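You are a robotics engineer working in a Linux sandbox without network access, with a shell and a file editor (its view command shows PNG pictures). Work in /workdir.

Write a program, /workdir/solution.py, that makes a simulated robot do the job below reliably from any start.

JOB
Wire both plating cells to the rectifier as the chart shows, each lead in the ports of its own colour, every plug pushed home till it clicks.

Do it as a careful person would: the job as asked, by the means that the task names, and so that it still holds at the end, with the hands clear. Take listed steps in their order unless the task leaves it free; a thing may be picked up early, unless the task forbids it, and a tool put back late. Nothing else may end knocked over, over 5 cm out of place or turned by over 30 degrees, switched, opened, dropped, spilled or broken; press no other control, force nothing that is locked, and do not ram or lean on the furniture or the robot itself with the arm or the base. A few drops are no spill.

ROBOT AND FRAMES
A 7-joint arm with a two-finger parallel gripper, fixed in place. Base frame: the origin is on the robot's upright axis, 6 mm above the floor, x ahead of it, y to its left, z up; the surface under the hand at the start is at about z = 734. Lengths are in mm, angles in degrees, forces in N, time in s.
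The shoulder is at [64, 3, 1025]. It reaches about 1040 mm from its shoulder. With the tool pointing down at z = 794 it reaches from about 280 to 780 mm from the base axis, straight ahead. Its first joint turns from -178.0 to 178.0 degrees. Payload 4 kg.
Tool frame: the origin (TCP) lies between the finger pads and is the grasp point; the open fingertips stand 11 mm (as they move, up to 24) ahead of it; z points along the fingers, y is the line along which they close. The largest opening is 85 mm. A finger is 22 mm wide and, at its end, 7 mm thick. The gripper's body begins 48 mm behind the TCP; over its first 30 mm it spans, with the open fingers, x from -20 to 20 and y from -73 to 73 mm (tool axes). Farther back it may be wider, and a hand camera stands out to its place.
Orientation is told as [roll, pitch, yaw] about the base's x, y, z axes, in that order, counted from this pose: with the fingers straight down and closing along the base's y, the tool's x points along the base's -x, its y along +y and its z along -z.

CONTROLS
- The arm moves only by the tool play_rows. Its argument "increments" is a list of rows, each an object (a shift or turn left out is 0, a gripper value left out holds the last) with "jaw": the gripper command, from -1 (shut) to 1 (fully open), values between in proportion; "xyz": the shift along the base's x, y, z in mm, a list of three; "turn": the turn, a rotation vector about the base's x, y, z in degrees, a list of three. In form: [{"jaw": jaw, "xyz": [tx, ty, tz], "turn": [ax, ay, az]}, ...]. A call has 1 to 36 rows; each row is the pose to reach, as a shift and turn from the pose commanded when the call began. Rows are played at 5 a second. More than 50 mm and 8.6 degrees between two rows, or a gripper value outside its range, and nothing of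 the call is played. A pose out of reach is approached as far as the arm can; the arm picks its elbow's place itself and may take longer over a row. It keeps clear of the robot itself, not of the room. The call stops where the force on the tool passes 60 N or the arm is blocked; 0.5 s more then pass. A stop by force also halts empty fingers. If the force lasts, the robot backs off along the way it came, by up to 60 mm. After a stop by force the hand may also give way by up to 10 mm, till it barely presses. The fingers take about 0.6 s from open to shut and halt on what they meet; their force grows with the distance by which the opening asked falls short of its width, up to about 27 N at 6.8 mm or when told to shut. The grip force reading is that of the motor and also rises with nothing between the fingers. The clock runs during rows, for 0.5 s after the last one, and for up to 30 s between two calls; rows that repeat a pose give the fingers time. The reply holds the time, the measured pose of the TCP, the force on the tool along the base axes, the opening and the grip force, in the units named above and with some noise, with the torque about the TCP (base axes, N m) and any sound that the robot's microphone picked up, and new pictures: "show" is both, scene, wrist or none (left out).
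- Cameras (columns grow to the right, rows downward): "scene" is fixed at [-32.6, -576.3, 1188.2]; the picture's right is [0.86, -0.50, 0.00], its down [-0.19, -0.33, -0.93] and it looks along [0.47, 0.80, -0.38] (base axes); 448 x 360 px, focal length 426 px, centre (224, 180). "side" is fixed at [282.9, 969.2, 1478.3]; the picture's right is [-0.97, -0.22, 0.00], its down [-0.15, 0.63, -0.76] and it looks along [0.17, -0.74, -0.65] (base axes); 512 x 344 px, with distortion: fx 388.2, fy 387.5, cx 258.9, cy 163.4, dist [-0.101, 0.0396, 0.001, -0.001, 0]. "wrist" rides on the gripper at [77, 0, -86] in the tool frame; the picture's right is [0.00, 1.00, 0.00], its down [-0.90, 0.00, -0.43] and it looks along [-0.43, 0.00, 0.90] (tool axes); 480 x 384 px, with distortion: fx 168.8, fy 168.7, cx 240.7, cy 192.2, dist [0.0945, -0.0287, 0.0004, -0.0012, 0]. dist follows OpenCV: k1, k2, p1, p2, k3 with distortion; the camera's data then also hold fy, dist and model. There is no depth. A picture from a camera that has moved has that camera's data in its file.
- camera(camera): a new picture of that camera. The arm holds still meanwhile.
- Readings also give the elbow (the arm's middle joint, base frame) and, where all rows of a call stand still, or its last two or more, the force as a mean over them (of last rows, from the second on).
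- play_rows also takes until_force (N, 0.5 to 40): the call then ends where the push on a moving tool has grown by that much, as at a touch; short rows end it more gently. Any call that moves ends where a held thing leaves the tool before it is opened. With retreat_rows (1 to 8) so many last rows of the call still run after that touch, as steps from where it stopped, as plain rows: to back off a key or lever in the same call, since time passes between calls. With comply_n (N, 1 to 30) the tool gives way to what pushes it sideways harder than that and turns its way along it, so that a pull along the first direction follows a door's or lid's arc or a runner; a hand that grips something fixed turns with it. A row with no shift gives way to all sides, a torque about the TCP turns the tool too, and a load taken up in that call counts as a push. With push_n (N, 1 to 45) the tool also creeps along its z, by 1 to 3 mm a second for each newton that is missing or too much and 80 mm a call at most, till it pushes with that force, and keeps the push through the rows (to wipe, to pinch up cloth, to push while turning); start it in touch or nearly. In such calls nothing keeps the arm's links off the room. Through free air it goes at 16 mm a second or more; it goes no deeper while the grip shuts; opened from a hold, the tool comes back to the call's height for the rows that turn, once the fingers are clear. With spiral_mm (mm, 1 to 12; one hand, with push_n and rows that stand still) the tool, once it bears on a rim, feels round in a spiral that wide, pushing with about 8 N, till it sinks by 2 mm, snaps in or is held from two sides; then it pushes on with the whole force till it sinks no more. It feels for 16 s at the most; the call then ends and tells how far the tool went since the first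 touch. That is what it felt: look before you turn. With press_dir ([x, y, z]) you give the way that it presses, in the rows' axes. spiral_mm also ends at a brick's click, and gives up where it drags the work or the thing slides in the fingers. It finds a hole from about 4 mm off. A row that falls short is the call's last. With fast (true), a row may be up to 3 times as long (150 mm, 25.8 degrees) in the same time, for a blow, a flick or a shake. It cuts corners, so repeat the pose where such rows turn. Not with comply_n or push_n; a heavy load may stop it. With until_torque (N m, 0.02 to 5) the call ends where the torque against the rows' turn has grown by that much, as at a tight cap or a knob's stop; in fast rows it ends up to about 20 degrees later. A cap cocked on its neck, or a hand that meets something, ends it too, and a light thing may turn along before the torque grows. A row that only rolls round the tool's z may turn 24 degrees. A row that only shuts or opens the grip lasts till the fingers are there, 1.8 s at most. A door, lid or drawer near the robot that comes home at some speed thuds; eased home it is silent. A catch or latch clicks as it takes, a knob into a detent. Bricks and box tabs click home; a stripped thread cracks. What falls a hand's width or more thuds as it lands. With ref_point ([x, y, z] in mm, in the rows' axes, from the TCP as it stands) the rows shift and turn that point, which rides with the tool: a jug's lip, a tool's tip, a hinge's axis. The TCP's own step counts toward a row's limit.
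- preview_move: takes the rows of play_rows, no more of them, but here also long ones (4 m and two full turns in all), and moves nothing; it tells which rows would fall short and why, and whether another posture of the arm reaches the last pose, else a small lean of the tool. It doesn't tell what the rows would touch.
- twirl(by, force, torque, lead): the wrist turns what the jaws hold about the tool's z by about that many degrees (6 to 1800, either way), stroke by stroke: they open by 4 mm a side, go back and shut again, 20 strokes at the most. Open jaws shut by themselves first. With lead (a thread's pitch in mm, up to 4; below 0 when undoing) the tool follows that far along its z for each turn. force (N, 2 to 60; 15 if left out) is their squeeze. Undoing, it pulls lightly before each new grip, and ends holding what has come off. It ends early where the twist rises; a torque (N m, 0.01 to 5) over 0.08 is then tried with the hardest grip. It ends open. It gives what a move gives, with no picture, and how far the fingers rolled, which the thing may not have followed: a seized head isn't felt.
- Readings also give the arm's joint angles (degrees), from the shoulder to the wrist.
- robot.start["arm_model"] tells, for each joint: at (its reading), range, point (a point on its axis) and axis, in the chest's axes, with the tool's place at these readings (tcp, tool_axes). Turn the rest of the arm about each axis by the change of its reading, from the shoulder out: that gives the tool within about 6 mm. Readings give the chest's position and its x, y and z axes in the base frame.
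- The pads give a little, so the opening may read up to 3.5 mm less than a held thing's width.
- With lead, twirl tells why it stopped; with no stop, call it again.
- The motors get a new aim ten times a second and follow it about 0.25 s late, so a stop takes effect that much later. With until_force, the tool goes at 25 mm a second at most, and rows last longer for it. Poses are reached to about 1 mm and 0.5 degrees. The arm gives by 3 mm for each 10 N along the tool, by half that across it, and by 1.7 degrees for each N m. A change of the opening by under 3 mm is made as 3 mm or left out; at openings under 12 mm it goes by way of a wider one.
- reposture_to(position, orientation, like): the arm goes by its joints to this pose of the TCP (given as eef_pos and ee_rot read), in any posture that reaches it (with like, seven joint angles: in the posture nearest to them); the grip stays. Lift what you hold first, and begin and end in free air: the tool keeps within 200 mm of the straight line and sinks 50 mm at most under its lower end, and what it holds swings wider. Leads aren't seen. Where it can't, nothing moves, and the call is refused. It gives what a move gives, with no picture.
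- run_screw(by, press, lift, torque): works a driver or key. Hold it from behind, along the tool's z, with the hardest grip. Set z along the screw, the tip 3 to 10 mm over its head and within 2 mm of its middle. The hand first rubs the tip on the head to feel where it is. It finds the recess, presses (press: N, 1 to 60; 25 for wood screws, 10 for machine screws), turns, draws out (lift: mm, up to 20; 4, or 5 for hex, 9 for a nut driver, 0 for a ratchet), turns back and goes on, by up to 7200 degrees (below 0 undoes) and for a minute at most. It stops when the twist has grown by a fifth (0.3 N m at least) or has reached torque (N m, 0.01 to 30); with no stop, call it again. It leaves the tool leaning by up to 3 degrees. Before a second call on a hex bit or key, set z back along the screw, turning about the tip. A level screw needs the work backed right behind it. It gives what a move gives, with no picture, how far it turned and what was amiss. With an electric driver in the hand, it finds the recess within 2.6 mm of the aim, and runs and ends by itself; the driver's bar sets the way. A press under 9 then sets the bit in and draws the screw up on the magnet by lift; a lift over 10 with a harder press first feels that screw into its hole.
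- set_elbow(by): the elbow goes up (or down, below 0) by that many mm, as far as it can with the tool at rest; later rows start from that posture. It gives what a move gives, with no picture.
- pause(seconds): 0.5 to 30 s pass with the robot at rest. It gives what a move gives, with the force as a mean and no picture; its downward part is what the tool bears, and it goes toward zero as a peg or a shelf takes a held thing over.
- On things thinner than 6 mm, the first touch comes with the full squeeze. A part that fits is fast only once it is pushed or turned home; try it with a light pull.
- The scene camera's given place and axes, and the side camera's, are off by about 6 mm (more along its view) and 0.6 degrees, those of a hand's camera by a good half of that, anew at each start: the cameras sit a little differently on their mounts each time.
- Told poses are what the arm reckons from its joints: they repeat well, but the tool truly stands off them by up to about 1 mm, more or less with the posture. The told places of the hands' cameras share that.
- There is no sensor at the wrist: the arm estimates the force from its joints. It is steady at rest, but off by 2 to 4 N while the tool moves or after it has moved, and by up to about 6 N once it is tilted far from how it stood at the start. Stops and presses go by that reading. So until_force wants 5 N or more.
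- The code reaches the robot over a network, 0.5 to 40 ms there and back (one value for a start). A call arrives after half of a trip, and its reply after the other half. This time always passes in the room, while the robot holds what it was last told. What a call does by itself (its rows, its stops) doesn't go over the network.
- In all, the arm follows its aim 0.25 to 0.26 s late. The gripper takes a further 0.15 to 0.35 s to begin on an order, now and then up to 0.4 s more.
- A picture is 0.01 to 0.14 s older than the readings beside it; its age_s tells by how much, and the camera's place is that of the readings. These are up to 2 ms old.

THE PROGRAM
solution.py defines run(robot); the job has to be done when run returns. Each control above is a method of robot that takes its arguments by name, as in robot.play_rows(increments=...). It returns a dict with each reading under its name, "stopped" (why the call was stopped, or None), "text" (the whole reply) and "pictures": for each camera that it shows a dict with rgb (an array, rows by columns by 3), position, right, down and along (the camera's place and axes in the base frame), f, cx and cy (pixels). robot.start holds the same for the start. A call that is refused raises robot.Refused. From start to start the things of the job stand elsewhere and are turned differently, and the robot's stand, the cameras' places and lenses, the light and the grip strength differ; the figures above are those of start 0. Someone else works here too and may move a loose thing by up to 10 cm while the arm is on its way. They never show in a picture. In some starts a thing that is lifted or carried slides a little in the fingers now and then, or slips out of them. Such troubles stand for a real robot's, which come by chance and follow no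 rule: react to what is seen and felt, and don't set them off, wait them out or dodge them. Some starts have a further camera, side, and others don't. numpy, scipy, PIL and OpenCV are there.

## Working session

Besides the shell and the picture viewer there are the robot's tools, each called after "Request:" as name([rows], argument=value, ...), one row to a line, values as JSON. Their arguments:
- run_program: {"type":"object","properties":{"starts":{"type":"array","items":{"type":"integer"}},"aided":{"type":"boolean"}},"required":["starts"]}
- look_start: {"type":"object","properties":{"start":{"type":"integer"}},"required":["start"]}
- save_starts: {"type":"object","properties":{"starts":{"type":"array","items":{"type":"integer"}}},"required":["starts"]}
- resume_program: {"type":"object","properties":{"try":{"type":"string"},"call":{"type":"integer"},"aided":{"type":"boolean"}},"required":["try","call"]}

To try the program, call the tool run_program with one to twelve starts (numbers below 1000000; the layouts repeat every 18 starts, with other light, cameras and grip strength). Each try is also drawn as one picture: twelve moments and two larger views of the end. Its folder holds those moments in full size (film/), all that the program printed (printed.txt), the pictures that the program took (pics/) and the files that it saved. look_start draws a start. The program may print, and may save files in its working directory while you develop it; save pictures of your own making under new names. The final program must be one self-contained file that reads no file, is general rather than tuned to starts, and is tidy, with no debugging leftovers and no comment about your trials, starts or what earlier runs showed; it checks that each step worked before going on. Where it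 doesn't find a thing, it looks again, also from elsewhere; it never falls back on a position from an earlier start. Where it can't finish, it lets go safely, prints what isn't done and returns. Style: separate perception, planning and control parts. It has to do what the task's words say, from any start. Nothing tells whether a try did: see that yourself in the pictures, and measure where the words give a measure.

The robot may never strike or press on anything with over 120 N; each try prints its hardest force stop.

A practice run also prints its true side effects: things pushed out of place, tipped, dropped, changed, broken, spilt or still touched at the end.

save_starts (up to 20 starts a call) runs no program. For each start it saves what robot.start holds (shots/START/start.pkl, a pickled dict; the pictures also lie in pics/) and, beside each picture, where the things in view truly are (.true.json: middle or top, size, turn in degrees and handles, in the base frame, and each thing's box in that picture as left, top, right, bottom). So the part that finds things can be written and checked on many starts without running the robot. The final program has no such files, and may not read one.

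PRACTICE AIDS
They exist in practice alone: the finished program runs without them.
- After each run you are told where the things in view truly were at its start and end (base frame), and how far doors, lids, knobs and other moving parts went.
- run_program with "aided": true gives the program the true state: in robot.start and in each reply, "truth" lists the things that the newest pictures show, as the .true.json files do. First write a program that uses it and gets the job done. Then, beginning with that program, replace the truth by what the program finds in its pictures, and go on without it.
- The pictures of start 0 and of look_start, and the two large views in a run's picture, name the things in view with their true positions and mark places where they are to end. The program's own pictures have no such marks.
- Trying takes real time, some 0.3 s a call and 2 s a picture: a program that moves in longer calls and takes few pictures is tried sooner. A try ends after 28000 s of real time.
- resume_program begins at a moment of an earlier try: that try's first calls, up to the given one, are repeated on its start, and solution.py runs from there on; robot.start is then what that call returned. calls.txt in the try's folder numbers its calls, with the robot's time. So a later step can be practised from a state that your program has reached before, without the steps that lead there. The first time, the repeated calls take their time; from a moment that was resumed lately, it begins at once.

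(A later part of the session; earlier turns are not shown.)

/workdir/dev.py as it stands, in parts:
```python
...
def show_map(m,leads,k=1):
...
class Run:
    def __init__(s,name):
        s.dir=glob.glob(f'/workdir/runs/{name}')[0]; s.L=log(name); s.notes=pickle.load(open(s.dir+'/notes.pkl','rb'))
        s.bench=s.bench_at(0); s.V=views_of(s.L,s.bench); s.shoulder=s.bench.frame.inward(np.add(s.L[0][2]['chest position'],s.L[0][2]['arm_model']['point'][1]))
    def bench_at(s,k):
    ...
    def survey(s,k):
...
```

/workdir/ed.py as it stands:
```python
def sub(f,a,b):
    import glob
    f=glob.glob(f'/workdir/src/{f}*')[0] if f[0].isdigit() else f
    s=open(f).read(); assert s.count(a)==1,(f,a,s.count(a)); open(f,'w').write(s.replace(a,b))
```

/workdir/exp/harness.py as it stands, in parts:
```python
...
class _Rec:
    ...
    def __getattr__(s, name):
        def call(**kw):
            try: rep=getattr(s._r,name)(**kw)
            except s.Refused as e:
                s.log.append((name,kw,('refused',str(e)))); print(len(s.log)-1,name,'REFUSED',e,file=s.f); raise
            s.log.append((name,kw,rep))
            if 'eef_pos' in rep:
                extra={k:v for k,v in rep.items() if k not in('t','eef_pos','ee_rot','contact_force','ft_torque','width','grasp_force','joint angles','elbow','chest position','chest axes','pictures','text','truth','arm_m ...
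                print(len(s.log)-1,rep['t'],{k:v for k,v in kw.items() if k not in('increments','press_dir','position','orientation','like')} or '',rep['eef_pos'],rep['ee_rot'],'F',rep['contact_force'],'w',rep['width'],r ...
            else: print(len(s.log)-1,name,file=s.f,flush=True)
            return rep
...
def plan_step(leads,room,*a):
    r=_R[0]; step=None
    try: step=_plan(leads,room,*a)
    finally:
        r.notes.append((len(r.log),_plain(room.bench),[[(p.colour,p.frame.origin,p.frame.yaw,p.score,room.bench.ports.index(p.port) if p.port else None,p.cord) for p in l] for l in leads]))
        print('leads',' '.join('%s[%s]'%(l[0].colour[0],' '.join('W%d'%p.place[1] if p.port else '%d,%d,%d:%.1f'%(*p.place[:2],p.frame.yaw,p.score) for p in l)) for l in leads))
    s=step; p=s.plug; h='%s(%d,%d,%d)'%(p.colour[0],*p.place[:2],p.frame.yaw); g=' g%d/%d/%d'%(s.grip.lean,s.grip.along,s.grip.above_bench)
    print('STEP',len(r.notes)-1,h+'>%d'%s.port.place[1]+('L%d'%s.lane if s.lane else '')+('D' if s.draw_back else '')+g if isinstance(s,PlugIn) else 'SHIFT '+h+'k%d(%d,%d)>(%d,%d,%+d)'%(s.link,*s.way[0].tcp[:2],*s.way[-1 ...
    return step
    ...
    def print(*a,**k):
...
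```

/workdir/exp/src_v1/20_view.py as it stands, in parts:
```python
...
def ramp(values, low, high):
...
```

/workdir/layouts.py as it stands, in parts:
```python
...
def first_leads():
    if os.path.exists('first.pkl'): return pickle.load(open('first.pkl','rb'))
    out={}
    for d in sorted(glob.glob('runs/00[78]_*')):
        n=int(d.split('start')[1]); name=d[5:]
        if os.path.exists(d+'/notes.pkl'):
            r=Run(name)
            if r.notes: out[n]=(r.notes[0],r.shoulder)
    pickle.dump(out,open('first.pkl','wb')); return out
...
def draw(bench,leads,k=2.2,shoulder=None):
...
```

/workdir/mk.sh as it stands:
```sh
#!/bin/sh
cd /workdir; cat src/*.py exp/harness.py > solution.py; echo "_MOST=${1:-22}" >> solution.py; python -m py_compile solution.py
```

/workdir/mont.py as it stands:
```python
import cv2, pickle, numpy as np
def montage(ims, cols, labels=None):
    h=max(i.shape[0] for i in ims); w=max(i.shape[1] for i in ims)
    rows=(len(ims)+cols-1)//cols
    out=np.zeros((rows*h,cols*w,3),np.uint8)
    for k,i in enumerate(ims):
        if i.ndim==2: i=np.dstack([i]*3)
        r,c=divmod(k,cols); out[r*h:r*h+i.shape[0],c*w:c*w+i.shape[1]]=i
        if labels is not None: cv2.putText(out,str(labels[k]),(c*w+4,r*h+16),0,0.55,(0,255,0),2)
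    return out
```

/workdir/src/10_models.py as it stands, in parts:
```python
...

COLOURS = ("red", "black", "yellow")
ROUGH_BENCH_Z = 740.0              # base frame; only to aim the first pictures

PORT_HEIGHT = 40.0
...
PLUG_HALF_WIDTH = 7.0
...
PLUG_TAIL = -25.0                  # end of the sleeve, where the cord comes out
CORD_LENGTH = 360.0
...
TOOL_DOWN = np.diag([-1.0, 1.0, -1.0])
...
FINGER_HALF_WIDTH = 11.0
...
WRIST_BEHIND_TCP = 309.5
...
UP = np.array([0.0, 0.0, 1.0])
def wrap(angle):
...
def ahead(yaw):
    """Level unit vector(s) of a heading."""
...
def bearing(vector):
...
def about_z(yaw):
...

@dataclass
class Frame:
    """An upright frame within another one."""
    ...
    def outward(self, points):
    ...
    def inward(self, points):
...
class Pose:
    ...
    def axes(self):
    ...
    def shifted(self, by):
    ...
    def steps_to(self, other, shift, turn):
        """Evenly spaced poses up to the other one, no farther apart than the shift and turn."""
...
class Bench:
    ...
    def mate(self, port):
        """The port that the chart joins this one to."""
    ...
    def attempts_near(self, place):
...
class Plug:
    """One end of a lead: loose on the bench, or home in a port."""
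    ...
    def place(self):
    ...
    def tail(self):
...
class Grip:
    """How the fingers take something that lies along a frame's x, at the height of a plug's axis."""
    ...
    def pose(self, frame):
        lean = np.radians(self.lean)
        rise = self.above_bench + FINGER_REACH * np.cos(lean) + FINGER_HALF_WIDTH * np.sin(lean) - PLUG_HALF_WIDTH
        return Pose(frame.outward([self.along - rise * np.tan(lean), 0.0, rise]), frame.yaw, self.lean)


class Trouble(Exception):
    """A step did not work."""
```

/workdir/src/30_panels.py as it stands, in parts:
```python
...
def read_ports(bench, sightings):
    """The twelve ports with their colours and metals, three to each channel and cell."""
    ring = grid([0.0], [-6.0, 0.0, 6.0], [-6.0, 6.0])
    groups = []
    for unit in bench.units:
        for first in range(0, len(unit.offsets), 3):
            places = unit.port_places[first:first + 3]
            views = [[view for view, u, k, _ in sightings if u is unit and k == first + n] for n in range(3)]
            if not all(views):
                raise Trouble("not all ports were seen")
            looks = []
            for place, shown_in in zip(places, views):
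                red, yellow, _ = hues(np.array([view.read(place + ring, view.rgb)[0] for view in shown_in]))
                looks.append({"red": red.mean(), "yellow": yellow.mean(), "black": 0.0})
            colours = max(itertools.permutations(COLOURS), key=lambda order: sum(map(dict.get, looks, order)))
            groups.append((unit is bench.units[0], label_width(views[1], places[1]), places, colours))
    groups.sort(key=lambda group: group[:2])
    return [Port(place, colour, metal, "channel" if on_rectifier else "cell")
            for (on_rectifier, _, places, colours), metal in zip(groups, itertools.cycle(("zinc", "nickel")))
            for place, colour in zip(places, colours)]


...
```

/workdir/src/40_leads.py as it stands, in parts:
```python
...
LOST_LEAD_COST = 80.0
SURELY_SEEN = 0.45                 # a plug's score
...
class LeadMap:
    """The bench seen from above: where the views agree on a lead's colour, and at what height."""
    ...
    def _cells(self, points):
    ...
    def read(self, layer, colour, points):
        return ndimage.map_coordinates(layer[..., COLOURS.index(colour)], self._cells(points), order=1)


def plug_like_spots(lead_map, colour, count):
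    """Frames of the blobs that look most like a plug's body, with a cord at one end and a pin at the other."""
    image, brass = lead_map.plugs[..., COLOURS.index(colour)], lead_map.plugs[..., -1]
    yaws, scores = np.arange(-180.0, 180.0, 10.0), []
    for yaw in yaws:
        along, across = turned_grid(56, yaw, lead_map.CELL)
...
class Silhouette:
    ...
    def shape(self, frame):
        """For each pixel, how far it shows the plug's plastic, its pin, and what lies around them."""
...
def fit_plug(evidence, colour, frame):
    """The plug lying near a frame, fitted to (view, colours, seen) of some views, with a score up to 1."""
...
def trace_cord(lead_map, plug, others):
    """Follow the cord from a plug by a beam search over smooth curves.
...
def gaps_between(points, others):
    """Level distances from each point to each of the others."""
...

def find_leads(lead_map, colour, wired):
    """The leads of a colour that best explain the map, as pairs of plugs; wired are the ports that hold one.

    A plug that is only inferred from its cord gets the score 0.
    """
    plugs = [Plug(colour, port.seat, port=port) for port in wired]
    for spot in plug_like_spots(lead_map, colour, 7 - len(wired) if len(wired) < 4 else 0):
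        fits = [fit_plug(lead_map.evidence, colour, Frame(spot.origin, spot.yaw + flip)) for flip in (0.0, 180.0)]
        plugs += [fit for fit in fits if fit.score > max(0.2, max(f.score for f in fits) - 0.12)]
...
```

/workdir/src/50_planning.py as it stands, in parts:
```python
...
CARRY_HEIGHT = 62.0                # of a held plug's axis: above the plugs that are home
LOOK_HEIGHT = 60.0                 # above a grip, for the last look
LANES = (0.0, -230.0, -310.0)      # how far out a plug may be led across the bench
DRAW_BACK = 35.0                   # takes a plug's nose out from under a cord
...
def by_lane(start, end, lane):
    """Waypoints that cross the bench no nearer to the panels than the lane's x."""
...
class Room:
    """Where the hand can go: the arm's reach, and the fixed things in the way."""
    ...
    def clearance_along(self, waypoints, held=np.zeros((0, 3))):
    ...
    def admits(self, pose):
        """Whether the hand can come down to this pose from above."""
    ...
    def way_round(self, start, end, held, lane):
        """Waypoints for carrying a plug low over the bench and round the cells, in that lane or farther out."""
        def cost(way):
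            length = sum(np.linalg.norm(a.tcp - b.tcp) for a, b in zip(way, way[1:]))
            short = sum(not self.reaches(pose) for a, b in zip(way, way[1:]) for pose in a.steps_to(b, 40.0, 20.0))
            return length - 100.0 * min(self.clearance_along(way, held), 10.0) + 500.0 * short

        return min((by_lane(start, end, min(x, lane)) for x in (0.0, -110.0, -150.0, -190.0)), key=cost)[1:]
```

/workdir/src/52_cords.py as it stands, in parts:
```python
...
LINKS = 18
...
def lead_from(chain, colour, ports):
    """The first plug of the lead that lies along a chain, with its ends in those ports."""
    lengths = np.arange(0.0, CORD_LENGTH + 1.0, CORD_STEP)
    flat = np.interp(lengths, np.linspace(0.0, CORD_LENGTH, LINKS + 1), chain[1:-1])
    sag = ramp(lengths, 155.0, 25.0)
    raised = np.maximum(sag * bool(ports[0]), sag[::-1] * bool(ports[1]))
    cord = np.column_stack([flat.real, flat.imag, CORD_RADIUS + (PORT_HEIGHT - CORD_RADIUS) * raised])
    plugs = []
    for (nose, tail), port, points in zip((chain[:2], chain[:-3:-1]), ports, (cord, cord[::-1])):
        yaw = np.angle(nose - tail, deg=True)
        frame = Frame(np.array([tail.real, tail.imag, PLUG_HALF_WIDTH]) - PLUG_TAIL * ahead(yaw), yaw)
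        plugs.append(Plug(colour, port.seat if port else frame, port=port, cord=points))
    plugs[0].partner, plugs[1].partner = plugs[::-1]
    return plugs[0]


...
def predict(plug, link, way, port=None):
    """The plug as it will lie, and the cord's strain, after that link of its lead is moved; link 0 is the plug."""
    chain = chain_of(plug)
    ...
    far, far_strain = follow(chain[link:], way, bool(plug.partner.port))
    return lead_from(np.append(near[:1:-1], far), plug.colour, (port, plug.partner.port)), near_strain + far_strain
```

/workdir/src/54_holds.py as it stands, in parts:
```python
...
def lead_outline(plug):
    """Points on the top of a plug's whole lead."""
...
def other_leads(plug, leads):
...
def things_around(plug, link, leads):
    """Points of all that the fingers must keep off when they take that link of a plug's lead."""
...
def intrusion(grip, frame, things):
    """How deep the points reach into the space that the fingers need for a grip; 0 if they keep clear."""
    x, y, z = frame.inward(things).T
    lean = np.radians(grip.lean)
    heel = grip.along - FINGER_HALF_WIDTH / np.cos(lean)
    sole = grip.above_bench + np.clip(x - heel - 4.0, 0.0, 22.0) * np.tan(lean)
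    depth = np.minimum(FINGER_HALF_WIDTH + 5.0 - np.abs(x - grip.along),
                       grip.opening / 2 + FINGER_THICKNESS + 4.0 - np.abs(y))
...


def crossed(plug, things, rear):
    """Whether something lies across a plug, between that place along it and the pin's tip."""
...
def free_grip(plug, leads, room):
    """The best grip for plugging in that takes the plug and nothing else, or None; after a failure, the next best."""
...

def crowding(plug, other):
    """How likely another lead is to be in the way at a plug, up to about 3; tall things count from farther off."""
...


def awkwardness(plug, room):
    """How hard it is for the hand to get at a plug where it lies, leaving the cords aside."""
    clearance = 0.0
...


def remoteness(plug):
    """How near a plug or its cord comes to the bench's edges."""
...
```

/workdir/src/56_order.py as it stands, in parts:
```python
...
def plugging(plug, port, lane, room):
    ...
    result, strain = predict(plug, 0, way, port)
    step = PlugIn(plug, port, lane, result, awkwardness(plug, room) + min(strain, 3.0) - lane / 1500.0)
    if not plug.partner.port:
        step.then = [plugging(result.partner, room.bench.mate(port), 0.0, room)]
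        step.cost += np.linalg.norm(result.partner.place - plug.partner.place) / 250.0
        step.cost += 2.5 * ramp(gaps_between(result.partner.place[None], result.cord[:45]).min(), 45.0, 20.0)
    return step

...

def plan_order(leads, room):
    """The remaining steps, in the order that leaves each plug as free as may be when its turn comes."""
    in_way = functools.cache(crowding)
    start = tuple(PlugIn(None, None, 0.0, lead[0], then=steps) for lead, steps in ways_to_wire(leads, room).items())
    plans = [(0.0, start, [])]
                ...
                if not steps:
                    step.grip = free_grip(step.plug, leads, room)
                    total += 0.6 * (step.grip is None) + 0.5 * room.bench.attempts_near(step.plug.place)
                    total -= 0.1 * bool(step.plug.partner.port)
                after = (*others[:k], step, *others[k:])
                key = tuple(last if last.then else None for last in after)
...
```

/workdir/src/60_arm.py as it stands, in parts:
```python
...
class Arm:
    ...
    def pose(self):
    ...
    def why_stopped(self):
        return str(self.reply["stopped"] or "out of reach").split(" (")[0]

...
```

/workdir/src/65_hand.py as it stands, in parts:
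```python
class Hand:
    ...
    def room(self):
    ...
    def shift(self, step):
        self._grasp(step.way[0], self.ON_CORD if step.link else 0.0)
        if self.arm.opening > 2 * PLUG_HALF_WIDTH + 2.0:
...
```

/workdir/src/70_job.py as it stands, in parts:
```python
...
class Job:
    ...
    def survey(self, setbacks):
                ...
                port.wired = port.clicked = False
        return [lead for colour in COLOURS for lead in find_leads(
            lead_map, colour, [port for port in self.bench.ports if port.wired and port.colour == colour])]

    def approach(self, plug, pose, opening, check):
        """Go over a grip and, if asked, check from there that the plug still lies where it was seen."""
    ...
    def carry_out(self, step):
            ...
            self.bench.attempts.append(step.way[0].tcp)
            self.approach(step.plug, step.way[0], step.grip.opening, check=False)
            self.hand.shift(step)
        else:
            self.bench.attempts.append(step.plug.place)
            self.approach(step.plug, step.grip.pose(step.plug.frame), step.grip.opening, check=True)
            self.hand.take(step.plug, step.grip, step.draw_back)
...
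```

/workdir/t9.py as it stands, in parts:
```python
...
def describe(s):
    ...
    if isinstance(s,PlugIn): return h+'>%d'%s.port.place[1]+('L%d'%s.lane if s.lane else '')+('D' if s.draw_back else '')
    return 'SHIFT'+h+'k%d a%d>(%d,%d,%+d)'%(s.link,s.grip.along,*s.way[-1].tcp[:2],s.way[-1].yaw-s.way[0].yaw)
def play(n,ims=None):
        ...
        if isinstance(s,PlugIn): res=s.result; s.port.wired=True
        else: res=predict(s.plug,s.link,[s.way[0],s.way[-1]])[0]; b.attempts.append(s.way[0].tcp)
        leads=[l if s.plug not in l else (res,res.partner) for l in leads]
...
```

View /workdir/v/a.png

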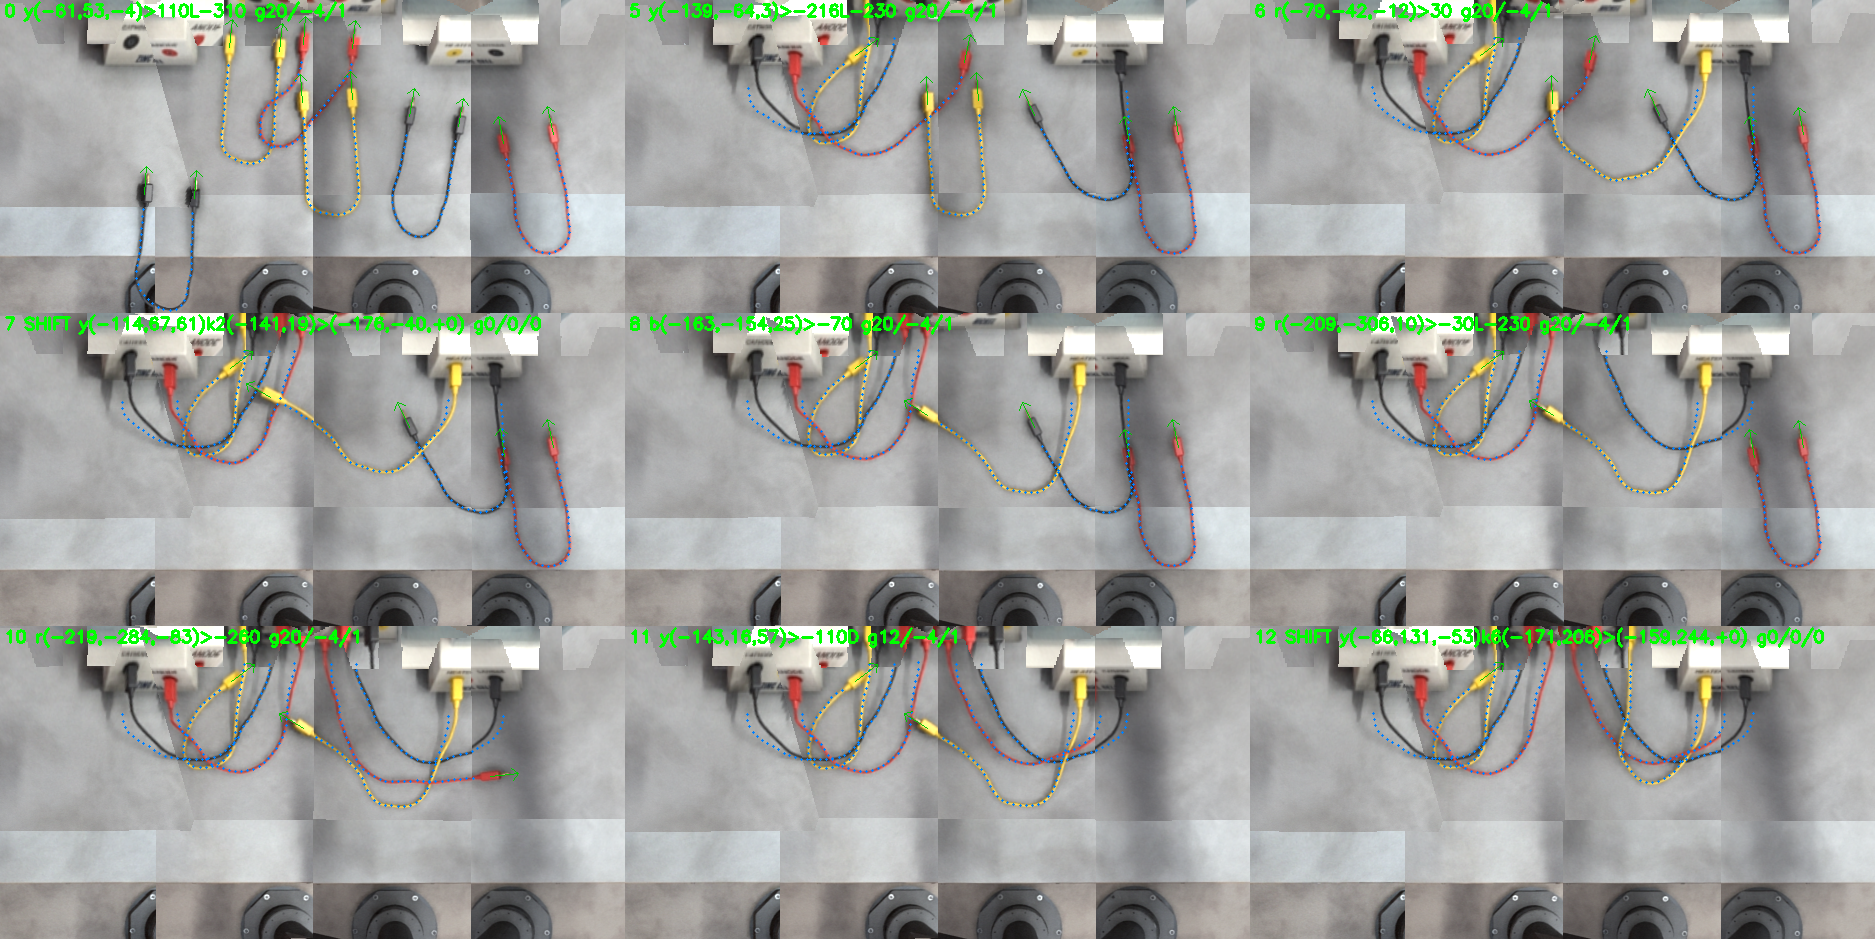

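View /workdir/v/b.png

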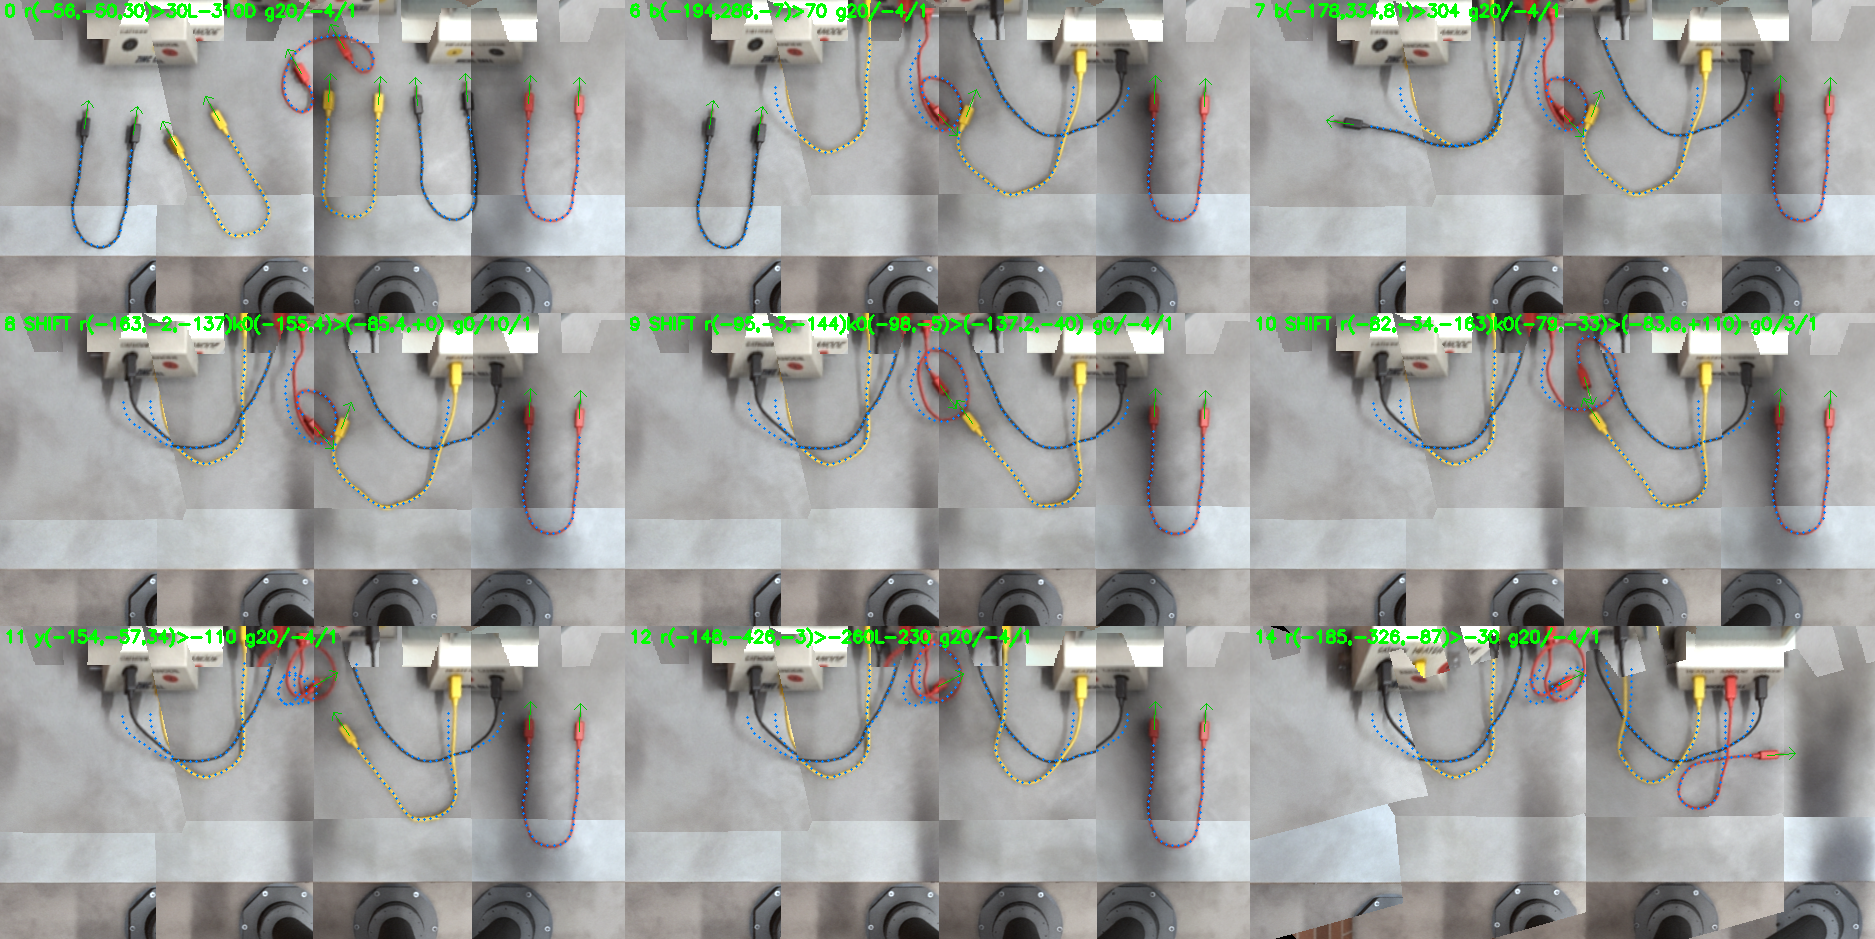

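```bash
cd /workdir && cat > t10.py <<'E'
from dev import *
rows=[]
for d in sorted(glob.glob('runs/012_*')):
    r=Run(d[5:]); b=r.bench
    if not rows: print(r.L[0][2]['arm_model']['range'])
    for i,(n,kw,rep) in enumerate(r.L):
        if isinstance(rep,tuple) or 'eef_pos' not in rep or i<3: continue
        ax=about_z(-b.frame.yaw)@Rotation.from_euler('xyz',rep['ee_rot'],degrees=True).as_matrix()@TOOL_DOWN
        tcp=b.frame.inward(rep['eef_pos']); w=tcp-WRIST_BEHIND_TCP*ax[:,2]-r.shoulder
        _,p,y=Rotation.from_matrix(ax@TOOL_DOWN).as_euler('xyz',degrees=True)
        bad='out of reach' in rep['text']
        rows.append([np.linalg.norm(w),y-bearing(w),-p,*rep['joint angles'],bad])
        if bad: print(d[5:],i,tcp.round(),np.round(rows[-1]),rep['text'][rep['text'].find('out of reach')-60:][:260])
R=np.array(rows)
print(R.min(0).round(),R.max(0).round())
for lo in range(240,420,20):
    s=R[(R[:,0]>=lo)&(R[:,0]<lo+20)]
    if len(s): print(lo,len(s),s[:,3:10].min(0).round(),s[:,3:10].max(0).round())
for lo in range(-120,120,30):
    s=R[(R[:,1]>=lo)&(R[:,1]<lo+30)]
    if len(s): print('yaw',lo,len(s),s[:,7:10].min(0).round(),s[:,7:10].max(0).round())
E
python t10.py
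```

```text
[[-175.0, 175.0], [-126.0, 126.0], [-175.0, 175.0], [2.0, 145.0], [-175.0, 175.0], [-117.0, 117.0], [-175.0, 175.0]]
012_start25 145 [-309. -155.   83.] [ 236.   41.   20.  -49.   26.  -28.  145. -168.    4.   27.    1.] 6, 144.8, -168.0, 3.8, 26.9]
elbow: [175.1, -140.1, 1403.9]
out of reach, approached as far as the arm can: row 5 (row 5: joint 4, 5 at its end (1 is at the shoulder); short by 6.0 mm and 1.0 degrees)
joints allow a turn about the tool's z of: [200.0, -210.0]

012_start30 241 [-309. -182.   83.] [234.  54.  18. -84.  52. -86. 145. -99. -42. -37.   1.] , 144.9, -99.3, -41.9, -36.6]
elbow: [82.1, -327.9, 1287.0]
out of reach, approached as far as the arm can: row 13 (row 13: joint 4 at its end (1 is at the shoulder); short by 7.0 mm and 1.0 degrees)
joints allow a turn about the tool's z of: [220.0, -220.0]
c
[ 234. -112.   -1.  -96.    5. -122.   34. -176. -118. -168.    0.] [703. 111.  38.  83.  92.  28. 145. -44.  13.  66.   1.]
240 5 [ -95.   27.  -87.  141. -162.  -43.  -19.] [ -55.   56.  -30.  144. -103.    2.   30.]
260 11 [ -91.   34. -104.  136. -102.  -78. -151.] [ 26.  80. -10. 140. -50. -19. -17.]
280 26 [ -70.   22.  -98.  133. -133.  -84. -123.] [ 34.  83.   0. 137. -78.  -2. -26.]
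300 43 [ -89.   25.  -97.  129. -148.  -82. -124.] [ 19.  90.  23. 134. -44.  13.  12.]
320 53 [ -79.   24. -102.  125. -146.  -77. -117.] [ 52.  90.  28. 132. -80.  13.  20.]
340 72 [ -88.   21. -104.  122. -156.  -84. -133.] [ 28.  88.   8. 128. -73.  -4.  36.]
360 199 [ -89.    5. -120.  118. -176. -100. -168.] [ 44.  89.  25. 124. -76.  -5.  13.]
380 216 [ -85.    7. -121.  114. -176. -109. -164.] [ 51.  82.  19. 120. -78.  -5.  49.]
400 244 [ -83.   27. -112.  110. -157.  -99. -151.] [ 40.  83.  12. 116. -83. -11.   5.]
yaw -120 60 [-153.  -91. -168.] [-102.  -25. -108.]
yaw -90 181 [-157. -103. -151.] [-74. -10. -76.]
yaw -60 1249 [-169. -104. -151.] [-63.  -5. -47.]
yaw -30 1341 [-176. -102. -129.] [-44.  13. -10.]
yaw 0 976 [-176. -109. -100.] [-73.  -2.  13.]
yaw 30 438 [-170. -118.  -59.] [-79.   4.  42.]
yaw 60 63 [-152. -106.  -19.] [-90.  -6.  49.]
yaw 90 8 [-107.  -95.   45.] [-95. -84.  66.]
```

```bash
cd /workdir && cp -r src exp/src_v2 && python - <<'E'
from ed import sub
# grips may lean backwards
sub('10','FINGER_HALF_WIDTH * np.sin(lean) - PLUG_HALF_WIDTH\n        return Pose(frame.outward([self.along - rise * np.tan(lean), 0.0, rise])',
 'FINGER_HALF_WIDTH * abs(np.sin(lean))\n        rise -= PLUG_HALF_WIDTH\n        return Pose(frame.outward([self.along - rise * np.tan(lean), 0.0, rise])')
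sub('54','''    lean = np.radians(grip.lean)
    heel = grip.along - FINGER_HALF_WIDTH / np.cos(lean)
    sole = grip.above_bench + np.clip(x - heel - 4.0, 0.0, 22.0) * np.tan(lean)
''','''    lean = np.radians(abs(grip.lean))
    from_heel = np.sign(grip.lean) * (x - grip.along) + FINGER_HALF_WIDTH / np.cos(lean)
    sole = grip.above_bench + np.clip(from_heel - 4.0, 0.0, 22.0) * np.tan(lean)
''')
# lanes
sub('50','LANES = (0.0, -230.0, -310.0)      #','LANES = (0.0, -230.0)              #')
sub('50','''round the cells, in that lane or farther out."""
        def cost(way):
''','''round the cells, in that lane if it can be."""
        def cost(x):
            way = by_lane(start, end, x)
''')
sub('50','''            return length - 100.0 * min(self.clearance_along(way, held), 10.0) + 500.0 * short

        return min((by_lane(start, end, min(x, lane)) for x in (0.0, -110.0, -150.0, -190.0)), key=cost)[1:]''',
'''            tight = max(10.0 - self.clearance_along(way, held), 0.0)
            return length + 4.0 * max(x - lane, 0.0) + 100.0 * tight + 500.0 * short

        return by_lane(start, end, min((lane, -110.0, -150.0, -190.0), key=cost))[1:]''')
sub('56','- lane / 1500.0)','- lane / 700.0)')
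sub('56','''                    step.grip = free_grip(step.plug, leads, room)
                    total += 0.6 * (step.grip is None) + 0.5 * room.bench.attempts_near(step.plug.place)
                    total -= 0.1 * bool(step.plug.partner.port)
''','''                    step.grip = free_grip(step.plug, leads, room)
                    total += reason_to_wait(step, leads, room)
''')
sub('56','''def plan_order(''','''def reason_to_wait(step, leads, room):
    """Cost of taking a step right now: a blocked plug may come free later, or else will only get buried."""
    plug = step.plug
    cost = 0.5 * room.bench.attempts_near(plug.place) - 0.1 * bool(plug.partner.port)
    if step.grip:
        return cost
    staying = [lead for lead in leads if plug in lead or (lead[0].port and lead[1].port)]
    return cost + (-0.8 if plug.partner.port and not free_grip(plug, staying, room) else 0.6)


def plan_order(''')
# leads
s=open('src/40_leads.py').read()
a=s.index('def find_leads(')
s=s[:a]+'''def joined(lead_map, cord, first, second=None):
    """A lead as a pair of plugs; an end that is only inferred from the cord gets the score 0."""
    second = second or Plug(first.colour, lying_behind(cord[-1], bearing(cord[-1] - cord[-3])), 0.0)
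    cord[:, 2] = ndimage.median_filter(lead_map.read(lead_map.heights, first.colour, cord), 7)
    first.partner, first.cord, second.partner, second.cord = second, cord, first, cord[::-1]
    return first, second


def unfinished_leads(lead_map, colour, home, count):
    """At most so many leads of a colour that best explain the map, given those of their plugs that are home."""
    plugs = list(home)
    for spot in plug_like_spots(lead_map, colour, 2 * count + 3 - len(home)):
        fits = [fit_plug(lead_map.evidence, colour, Frame(spot.origin, spot.yaw + flip)) for flip in (0.0, 180.0)]
        plugs += [fit for fit in fits if fit.score > max(0.2, max(f.score for f in fits) - 0.12)]
    options = []
    for plug in plugs:
        apart = [other for other in plugs if np.linalg.norm(other.place - plug.place) > 11.0]
        for other, (cost, cord) in trace_cord(lead_map, plug, apart).items():
            ends = [end for end in (plug, other) if end]
            if sum(end in home for end in ends) < 2:
                options.append((cost + 40.0 * (2.0 - plug.score - (other.score if other else 0.25)), ends, cord))

    def total_cost(choice):
        ends = [end for option in choice for end in option[1]]
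        if any(np.linalg.norm(a.place - b.place) < 11.0 for a, b in itertools.combinations(ends, 2)):
            return np.inf
        shared = sum((gaps_between(a[2], b[2]).min(axis=1) < 3.0).sum() for a, b in itertools.combinations(choice, 2))
        lost = count - len(choice) + sum(end not in ends for end in home)
        return sum(option[0] for option in choice) + shared + LOST_LEAD_COST * lost

    best = min((choice for n in range(count + 1) for choice in itertools.combinations(options, n)), key=total_cost)
    return [joined(lead_map, cord, *ends) for _, ends, cord in best]


def find_leads(lead_map, colour, bench):
    """The leads of a colour: first those with both ends home, then the others in what is left of the map."""
    home = {port: Plug(colour, port.seat, port=port) for port in bench.ports if port.wired and port.colour == colour}
    leads = []
    for port in [port for port in home if port.unit == "cell" and bench.mate(port).wired]:
        first, second = home.pop(port), home.pop(bench.mate(port))
        leads.append(joined(lead_map, trace_cord(lead_map, first, [second])[second][1], first, second))
        lead_map.fade(colour, first.cord)
    if len(leads) < len(METALS):
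        leads += unfinished_leads(lead_map, colour, list(home.values()), len(METALS) - len(leads))
    return leads
'''
open('src/40_leads.py','w').write(s)
sub('40','''self._cells(points), order=1)
''','''self._cells(points), order=1)

    def fade(self, colour, cord):
        """Weaken a cord that is accounted for, so that another may cross it but is not drawn along it."""
        cells = self._cells(cord).T[:, ::-1].round().astype(np.int32)
        most = cv2.polylines(np.ones(self.cords.shape[:2], np.float32), [cells], False, 0.15, 4)
        self.cords[..., COLOURS.index(colour)] = np.minimum(self.cords[..., COLOURS.index(colour)], most)
''')
sub('10','COLOURS = ("red", "black", "yellow")\n','COLOURS = ("red", "black", "yellow")\nMETALS = ("zinc", "nickel")\n')
sub('30','itertools.cycle(("zinc", "nickel"))','itertools.cycle(METALS)')
sub('10','''@dataclass
class Pose:''','''def lying_behind(tail, yaw):
    """Frame of a plug that lies on the bench with its cord's end at that place."""
    return Frame(np.array([*tail[:2], PLUG_HALF_WIDTH]) - PLUG_TAIL * ahead(yaw), yaw)


@dataclass
class Pose:''')
sub('52','''        yaw = np.angle(nose - tail, deg=True)
        frame = Frame(np.array([tail.real, tail.imag, PLUG_HALF_WIDTH]) - PLUG_TAIL * ahead(yaw), yaw)
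        plugs.append(Plug(colour, port.seat if port else frame, port=port, cord=points))''','''        frame = port.seat if port else lying_behind(points[0], np.angle(nose - tail, deg=True))
        plugs.append(Plug(colour, frame, port=port, cord=points))''')
sub('70','''        return [lead for colour in COLOURS for lead in find_leads(
            lead_map, colour, [port for port in self.bench.ports if port.wired and port.colour == colour])]''',
'''        return [lead for colour in COLOURS for lead in find_leads(lead_map, colour, self.bench)]''')
E
sed -i 's/lying_behind/lying_at/g' src/*.py
cat > t11.py <<'E'
from dev import *
# re-run lead finding on recorded surveys:  t11.py run k...
r=Run(sys.argv[1]); ims=[]
for k in map(int,sys.argv[2:]):
    b=r.bench_at(k); m=LeadMap(r.survey(k)); m0=LeadMap.__new__(LeadMap); m0.__dict__=dict(m.__dict__); m0.cords=m.cords.copy()
    leads=[l for c in COLOURS for l in find_leads(m,c,b)]
    print(k,' '.join('%s[%s]'%(l[0].colour[0],' '.join('W%d'%p.place[1] if p.port else '%d,%d,%d:%.1f'%(*p.place[:2],p.frame.yaw,p.score) for p in l)) for l in leads))
    ims.append(show_map(m0,leads,2)[60:380,280:1000])
cv2.imwrite('v/a.png',montage(ims,2,sys.argv[2:]))
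E
python t11.py 012_start20 11 15 16 19
```

```text
11 r[-144,-345,-2:0.9 -148,-425,-2:0.9] r[-76,0,-59:0.5 W30] b[W304 W70] b[W-304 W-70] y[W260 W110] y[W-216 -154,-57,34:0.9]
15 r[W-260 W-30] r[-74,0,-59:0.7 W30] b[W304 W70] b[W-304 W-70] y[W260 W110] y[W-216 W-110]
16 r[W-260 W-30] r[W30 -75,5,-62:0.7] b[W304 W70] b[W-304 W-70] y[W260 W110] y[W-216 W-110]
19 r[W-260 W-30] r[-75,5,-62:0.7 W30] b[W304 W70] b[W-304 W-70] y[W260 W110] y[W-216 W-110]
```

View /workdir/v/a.png

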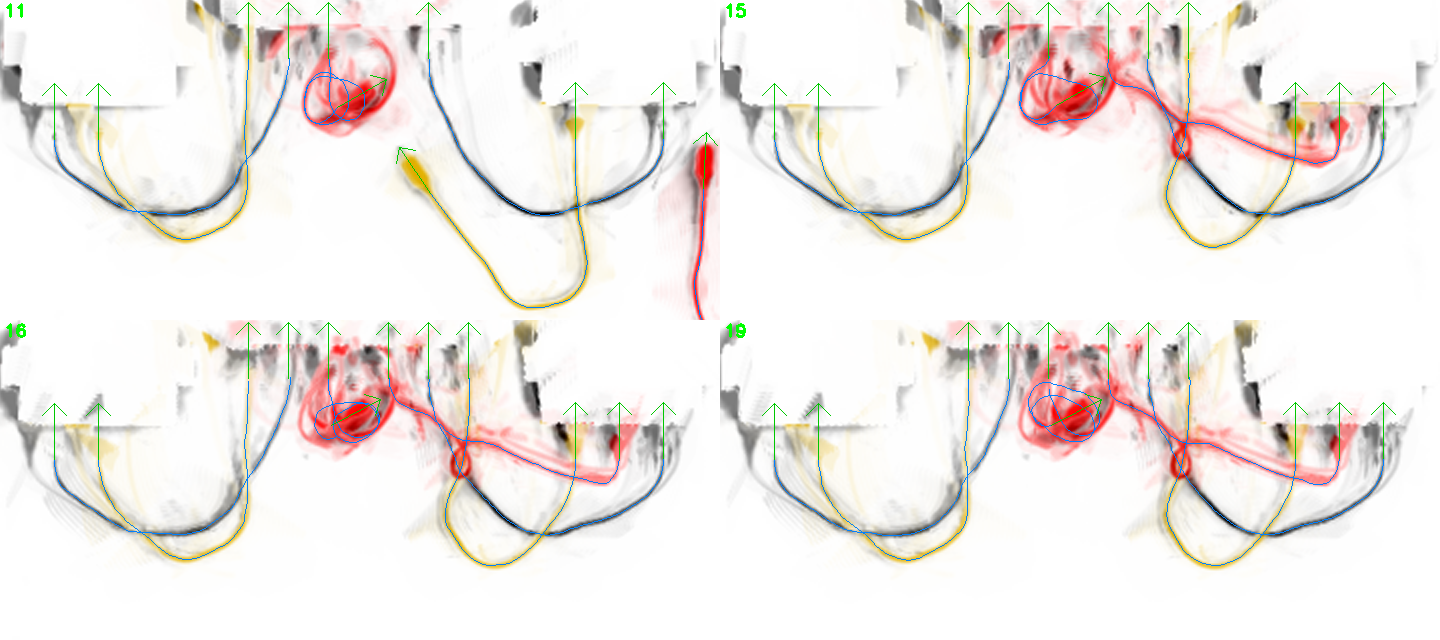

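```bash
cd /workdir && cat > src/58_shift.py <<'E'


# ---- Moving a plug into the open -----------------------------------------------------

@dataclass
class Hold:
    """The fingers on a lead's plug (link 0) or on a link of its cord, which swings round by the skew as they shut."""
    link: int
    grip: Grip
    pose: Pose
    skew: float
    cost: float


@dataclass
class Shift:
    """Take hold of a lead and lay its plug where it can be taken well."""
    plug: Plug
    hold: Hold
    way: list


def holds_at(spot, link, things):
    """All the ways to set the fingers on a spot of a lead."""
    heights, opening = ([0.3], 14.0) if link else ([1.2, 5.0], 22.0)
    for height, lean, skew, side in itertools.product(heights, (0, 12, 25, 38, -12, -25), (0, -25, 25), (0, 180)):
        grip = Grip(lean, 0.0, height, opening + 0.3 * abs(skew))
        facing = Frame(spot.origin, wrap(spot.yaw + side + skew))
        cost = abs(lean) * (1.0 + height) / 300.0 + height / 40.0 + abs(skew) / 40.0 + abs(facing.yaw) / 600.0
        yield Hold(link, grip, grip.pose(facing), skew, cost + 0.3 * intrusion(grip, facing, things))


def holds(plug, link, leads, room):
    """The best hold on a link of the cord, or on each part of the plug, for the hand facing either way."""
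    chain, things = chain_of(plug), things_around(plug, link, leads)
    if link:
        middle, direction = chain[link:link + 2].mean(), chain[link] - chain[link + 1]
        spots = [(Frame(np.array([middle.real, middle.imag, PLUG_HALF_WIDTH]), np.angle(direction, deg=True)),
                  1.5 + link / 8.0)]
    else:
        spots = [(Frame(plug.frame.outward([along, 0.0, 0.0]), plug.frame.yaw), (along / 20.0) ** 2)
                 for along in (0.0, -10.0, 10.0, -18.0, 18.0)]
    for spot, cost in spots:
        options = sorted(holds_at(spot, link, things), key=lambda hold: hold.cost)
        for facing_forward in (True, False):
            hold = next((hold for hold in options if (abs(wrap(hold.pose.yaw - spot.yaw)) < 90.0) == facing_forward
                         and room.admits(hold.pose)), None)
            if hold:
                hold.cost += cost + 1.2 * room.bench.attempts_near(hold.pose.tcp)
                yield hold


def snagging(way, others):
    """How much the fingers would plough through other leads on their way along the bench."""
    track = np.array([pose.tcp for pose in way[0].steps_to(way[-1], 12.0, 360.0)])
    return sum((2.0 if other.port or other.partner.port else 1.0)
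               * ramp(gaps_between(track, lead_outline(other)).min(), 22.0, 10.0) for other in others)


def shifts(plug, hold, leads, room):
    """(cost, shift) for the moves that can be made from a hold; a cord is only pulled, never pushed."""
    start, others = hold.pose, other_leads(plug, leads)
    by_body = hold.link == 0 and abs(plug.frame.inward(start.tcp + 20.0 * start.axes[:, 2])[0]) < 14.0
    lifted = by_body and not crossed(plug, things_around(plug, 0, leads), PLUG_TAIL)
    rise = (CARRY_HEIGHT - PLUG_HALF_WIDTH if lifted else 6.0 if hold.link else 2.0) * UP
    leash = CORD_LENGTH * (1.0 - hold.link / LINKS) - 40.0 if plug.partner.port else np.inf
    turns = (0, -45, 45, -90, 90, -135, 135) if by_body else (0, -45, 45) if hold.link < 4 else (0,)
    for distance, heading, turn in itertools.product((45, 85, 130, 185, 250), range(0, 360, 24), turns):
        end = Pose(start.tcp + distance * ahead(heading), start.yaw + turn, start.lean)
        pushed = hold.link and abs(wrap(heading - bearing(start.tcp - plug.tail))) > 55.0
        if not pushed and np.linalg.norm(end.tcp - plug.partner.tail) < leash and room.admits(end):
            way = [start, start.shifted(rise), end.shifted(rise), end.shifted((3.0 if hold.link else 1.0) * UP)]
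            cost = hold.cost + distance / 500.0 + abs(turn) / 400.0 + (0.0 if lifted else snagging(way, others))
            yield cost, Shift(plug, hold, way)


def outcome(shift):
    """The plug as it will lie after a shift, and the cord's strain."""
    start = shift.way[0]
    return predict(shift.plug, shift.hold.link, [Pose(start.tcp, start.yaw - shift.hold.skew), shift.way[-1]])


def outcome_cost(shift, leads, room, coming):
    """How badly a shift leaves the lead, for itself and for the others; coming are leads as they are going to lie."""
    plug, (result, strain) = shift.plug, outcome(shift)
    others = other_leads(plug, leads)
    loose = [end for other in others for end in (other, other.partner) if not end.port]
    cost = strain + 0.5 * sum(crowding(end, result) - crowding(end, plug) for end in loose)
    cost += 1.5 * (awkwardness(result, room) + self_crowding(result) + sum(crowding(result, o) for o in others + coming))
    if not plug.partner.port:
        cost += remoteness(result.partner) + 0.7 * sum(
            crowding(result.partner, other) - crowding(plug.partner, other) for other in others + coming)
    return cost


def plan_shift(plug, links, leads, room, coming, worth):
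    """The best shift by one of those links that costs less than it is worth, or None."""
    found = sorted((hold for link in links for hold in holds(plug, link, leads, room)), key=lambda hold: hold.cost)
    options = [option for hold in found[:5] for option in shifts(plug, hold, leads, room)]
    best = None
    for cost, shift in sorted(options, key=lambda option: option[0]):
        if cost >= worth:
            break
        cost += outcome_cost(shift, leads, room, coming)
        if cost < worth and room.clearance_along(shift.way) > 3.0:
            best, worth = shift, cost
    return best


def plan_step(leads, room):
    """What to do next: plug in, or first move a plug that is not free or is about to be covered."""
    order = plan_order(leads, room)
    if not order:
        raise Trouble("no lead was found for the empty ports")
    step, plug = order[0], order[0].plug
    if not step.grip:
        links = ([0] if plug.score > SURELY_SEEN else []) + [2, 3, 4, 6, 8, 10, 12]
        shift = plan_shift(plug, links, leads, room, [], np.inf)
        if not shift:
            room.bench.attempts.append(plug.place)
            raise Trouble(f"a {plug.colour} plug lies where it cannot be taken")
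        return shift
    for other in (end for lead in leads if plug not in lead for end in lead if not end.port):
        risk = crowding(other, step.result)
        if risk > 1.3 and not step.then and free_grip(other, leads, room):
            shift = plan_shift(other, [0], leads, room, [step.result], risk)
            if shift:
                return shift
    step.draw_back = DRAW_BACK * crossed(plug, things_around(plug, 0, leads), 0.0)
    return step
E
python - <<'E'
from ed import sub
sub('52','''    return lead_from(np.append(near[:1:-1], far), plug.colour, (port, plug.partner.port)), near_strain + far_strain''',
'''    chain = np.append(near[:1:-1], far)
    curl = (np.diff(np.unwrap(np.angle(np.diff(chain)))) ** 2).sum()
    strain = min(near_strain + far_strain, 2.0) + 0.4 * max(curl - LOOSE_CURL, 0.0)
    return lead_from(chain, plug.colour, (port, plug.partner.port)), strain''')
sub('52','''on the bench


def chain_of''','''on the bench
LOOSE_CURL = 2.0                              # the squared bends of a lead that lies in a narrow U


def chain_of''')
sub('54','''def crowding(plug, other):''','''@functools.lru_cache(maxsize=4096)
def crowding(plug, other):''')
sub('54','''def awkwardness(''','''def self_crowding(plug):
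    """How likely a plug's own cord is to be in the way."""
    return 2.5 * float(ramp(gaps_between(plug.place[None], plug.cord[20:]).min(), 45.0, 20.0))


def awkwardness(''')
sub('56','''        step.cost += np.linalg.norm(result.partner.place - plug.partner.place) / 250.0
        step.cost += 2.5 * ramp(gaps_between(result.partner.place[None], result.cord[:45]).min(), 45.0, 20.0)
''','''        step.cost += np.linalg.norm(result.partner.place - plug.partner.place) / 250.0 + self_crowding(result.partner)
''')
sub('56','min(strain, 3.0)','strain')
sub('56','    in_way = functools.cache(crowding)\n','')
sub('56','in_way(','crowding(')
sub('70','self.approach(step.plug, step.way[0], step.grip.opening, check=False)','self.approach(step.plug, step.way[0], step.hold.grip.opening, check=False)')
sub('70','''            self.bench.attempts.append(step.plug.place)
            self.approach(step.plug, step.grip.pose(step.plug.frame), step.grip.opening, check=True)''','''            first_attempt = not self.bench.attempts_near(step.plug.place)
            self.bench.attempts.append(step.plug.place)
            self.approach(step.plug, step.grip.pose(step.plug.frame), step.grip.opening, check=first_attempt)''')
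sub('65','self.ON_CORD if step.link else 0.0','self.ON_CORD if step.hold.link else 0.0')
sub('exp/harness.py',"g=' g%d/%d/%d'%(s.grip.lean,s.grip.along,s.grip.above_bench)","gr=s.grip if isinstance(s,PlugIn) else s.hold.grip; g=' g%d/%d/%d'%(gr.lean,gr.along,gr.above_bench); g='' if g==' g20/-4/1' else g")
sub('exp/harness.py',"'k%d(%d,%d)>(%d,%d,%+d)'%(s.link,*s.way[0].tcp[:2],","'k%d(%d,%d,%d)>(%d,%d,%+d)'%(s.hold.link,*s.way[0].tcp[:2],s.way[0].yaw,")
sub('t9.py',"'k%d a%d>(%d,%d,%+d)'%(s.link,s.grip.along,","'k%d(%d,%d,%d l%d c%.1f)>(%d,%d,%+d)'%(s.hold.link,*s.way[0].tcp[:2],s.way[0].yaw,s.way[0].lean,s.hold.cost,")
sub('t9.py',"predict(s.plug,s.link,[s.way[0],s.way[-1]])[0]","outcome(s)[0]")
sub('layouts.py',"sorted(glob.glob('runs/00[78]_*'))","sorted(glob.glob('runs/00[78]_*')+glob.glob('runs/01[2-9]_*'))")
sub('layouts.py',"n=int(d.split('start')[1])","n=int(d.split('start')[1])%18")
E
rm first.pkl
cat > t12.py <<'E'
from t9 import *
# planner on recorded states: t12.py run:k ...
ims=[];labs=[]
for a in sys.argv[1:]:
    name,ks=a.split(':'); r=Run(name)
    for k in map(int,ks.split(',')):
        b=r.bench_at(k); m=LeadMap(r.survey(k)); leads=[l for c in COLOURS for l in find_leads(m,c,b)]; t=time.time()
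        s=plan_step(leads,Room(b,r.shoulder)); print(name,k,describe(s),'%.0fs'%(time.time()-t))
        res=s.result if isinstance(s,PlugIn) else outcome(s)[0]
        im=cv2.addWeighted(draw(b,leads),.35,draw(b,[l if s.plug not in l else (res,res.partner) for l in leads]),.65,0); ims.append(im); labs.append(f'{name[-2:]}:{k}')
cv2.imwrite('v/a.png',montage(ims,3,labs))
E
python t12.py 012_start20:0,1,8,9,13,16 012_start22:0,1,7,12,16,23
```

```text
012_start20 0 y(-212,218,30)>260 1s
012_start20 1 b(-141,-247,5)>-304 0s
012_start20 8 SHIFTr(-163,-2,-137)k0(-155,4,42 l0 c0.6)>(-199,13,-135) 3s
012_start20 9 SHIFTr(-95,-3,-144)k0(-103,-9,35 l0 c0.3)>(-186,8,+90) 4s
012_start20 13 SHIFTr(-75,0,-61)k0(-80,8,-61 l25 c1.0)>(-163,-9,+0) 4s
012_start20 16 SHIFTr(-75,5,-62)k0(-77,9,-62 l12 c1.8)>(-146,-39,+0) 4s
012_start22 0 b(-180,-233,-10)>-304 1s
012_start22 1 SHIFTy(-69,132,-52)k3(-128,191,-30 l25 c2.0)>(-211,174,+45) 3s
012_start22 7 SHIFTy(-114,67,61)k2(-141,19,59 l0 c1.9)>(-210,-30,+0) 1s
012_start22 12 SHIFTy(-66,131,-53)k0(-70,136,-53 l-12 c0.5)>(-219,27,+90) 3s
012_start22 16 SHIFTy(-49,160,-28)k4(-151,198,-8 l38 c3.3)>(-234,180,+0) 1s
012_start22 23 SHIFTy(-11,146,-7)k4(-112,165,11 l25 c2.8)>(-156,155,+0) 0s
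```

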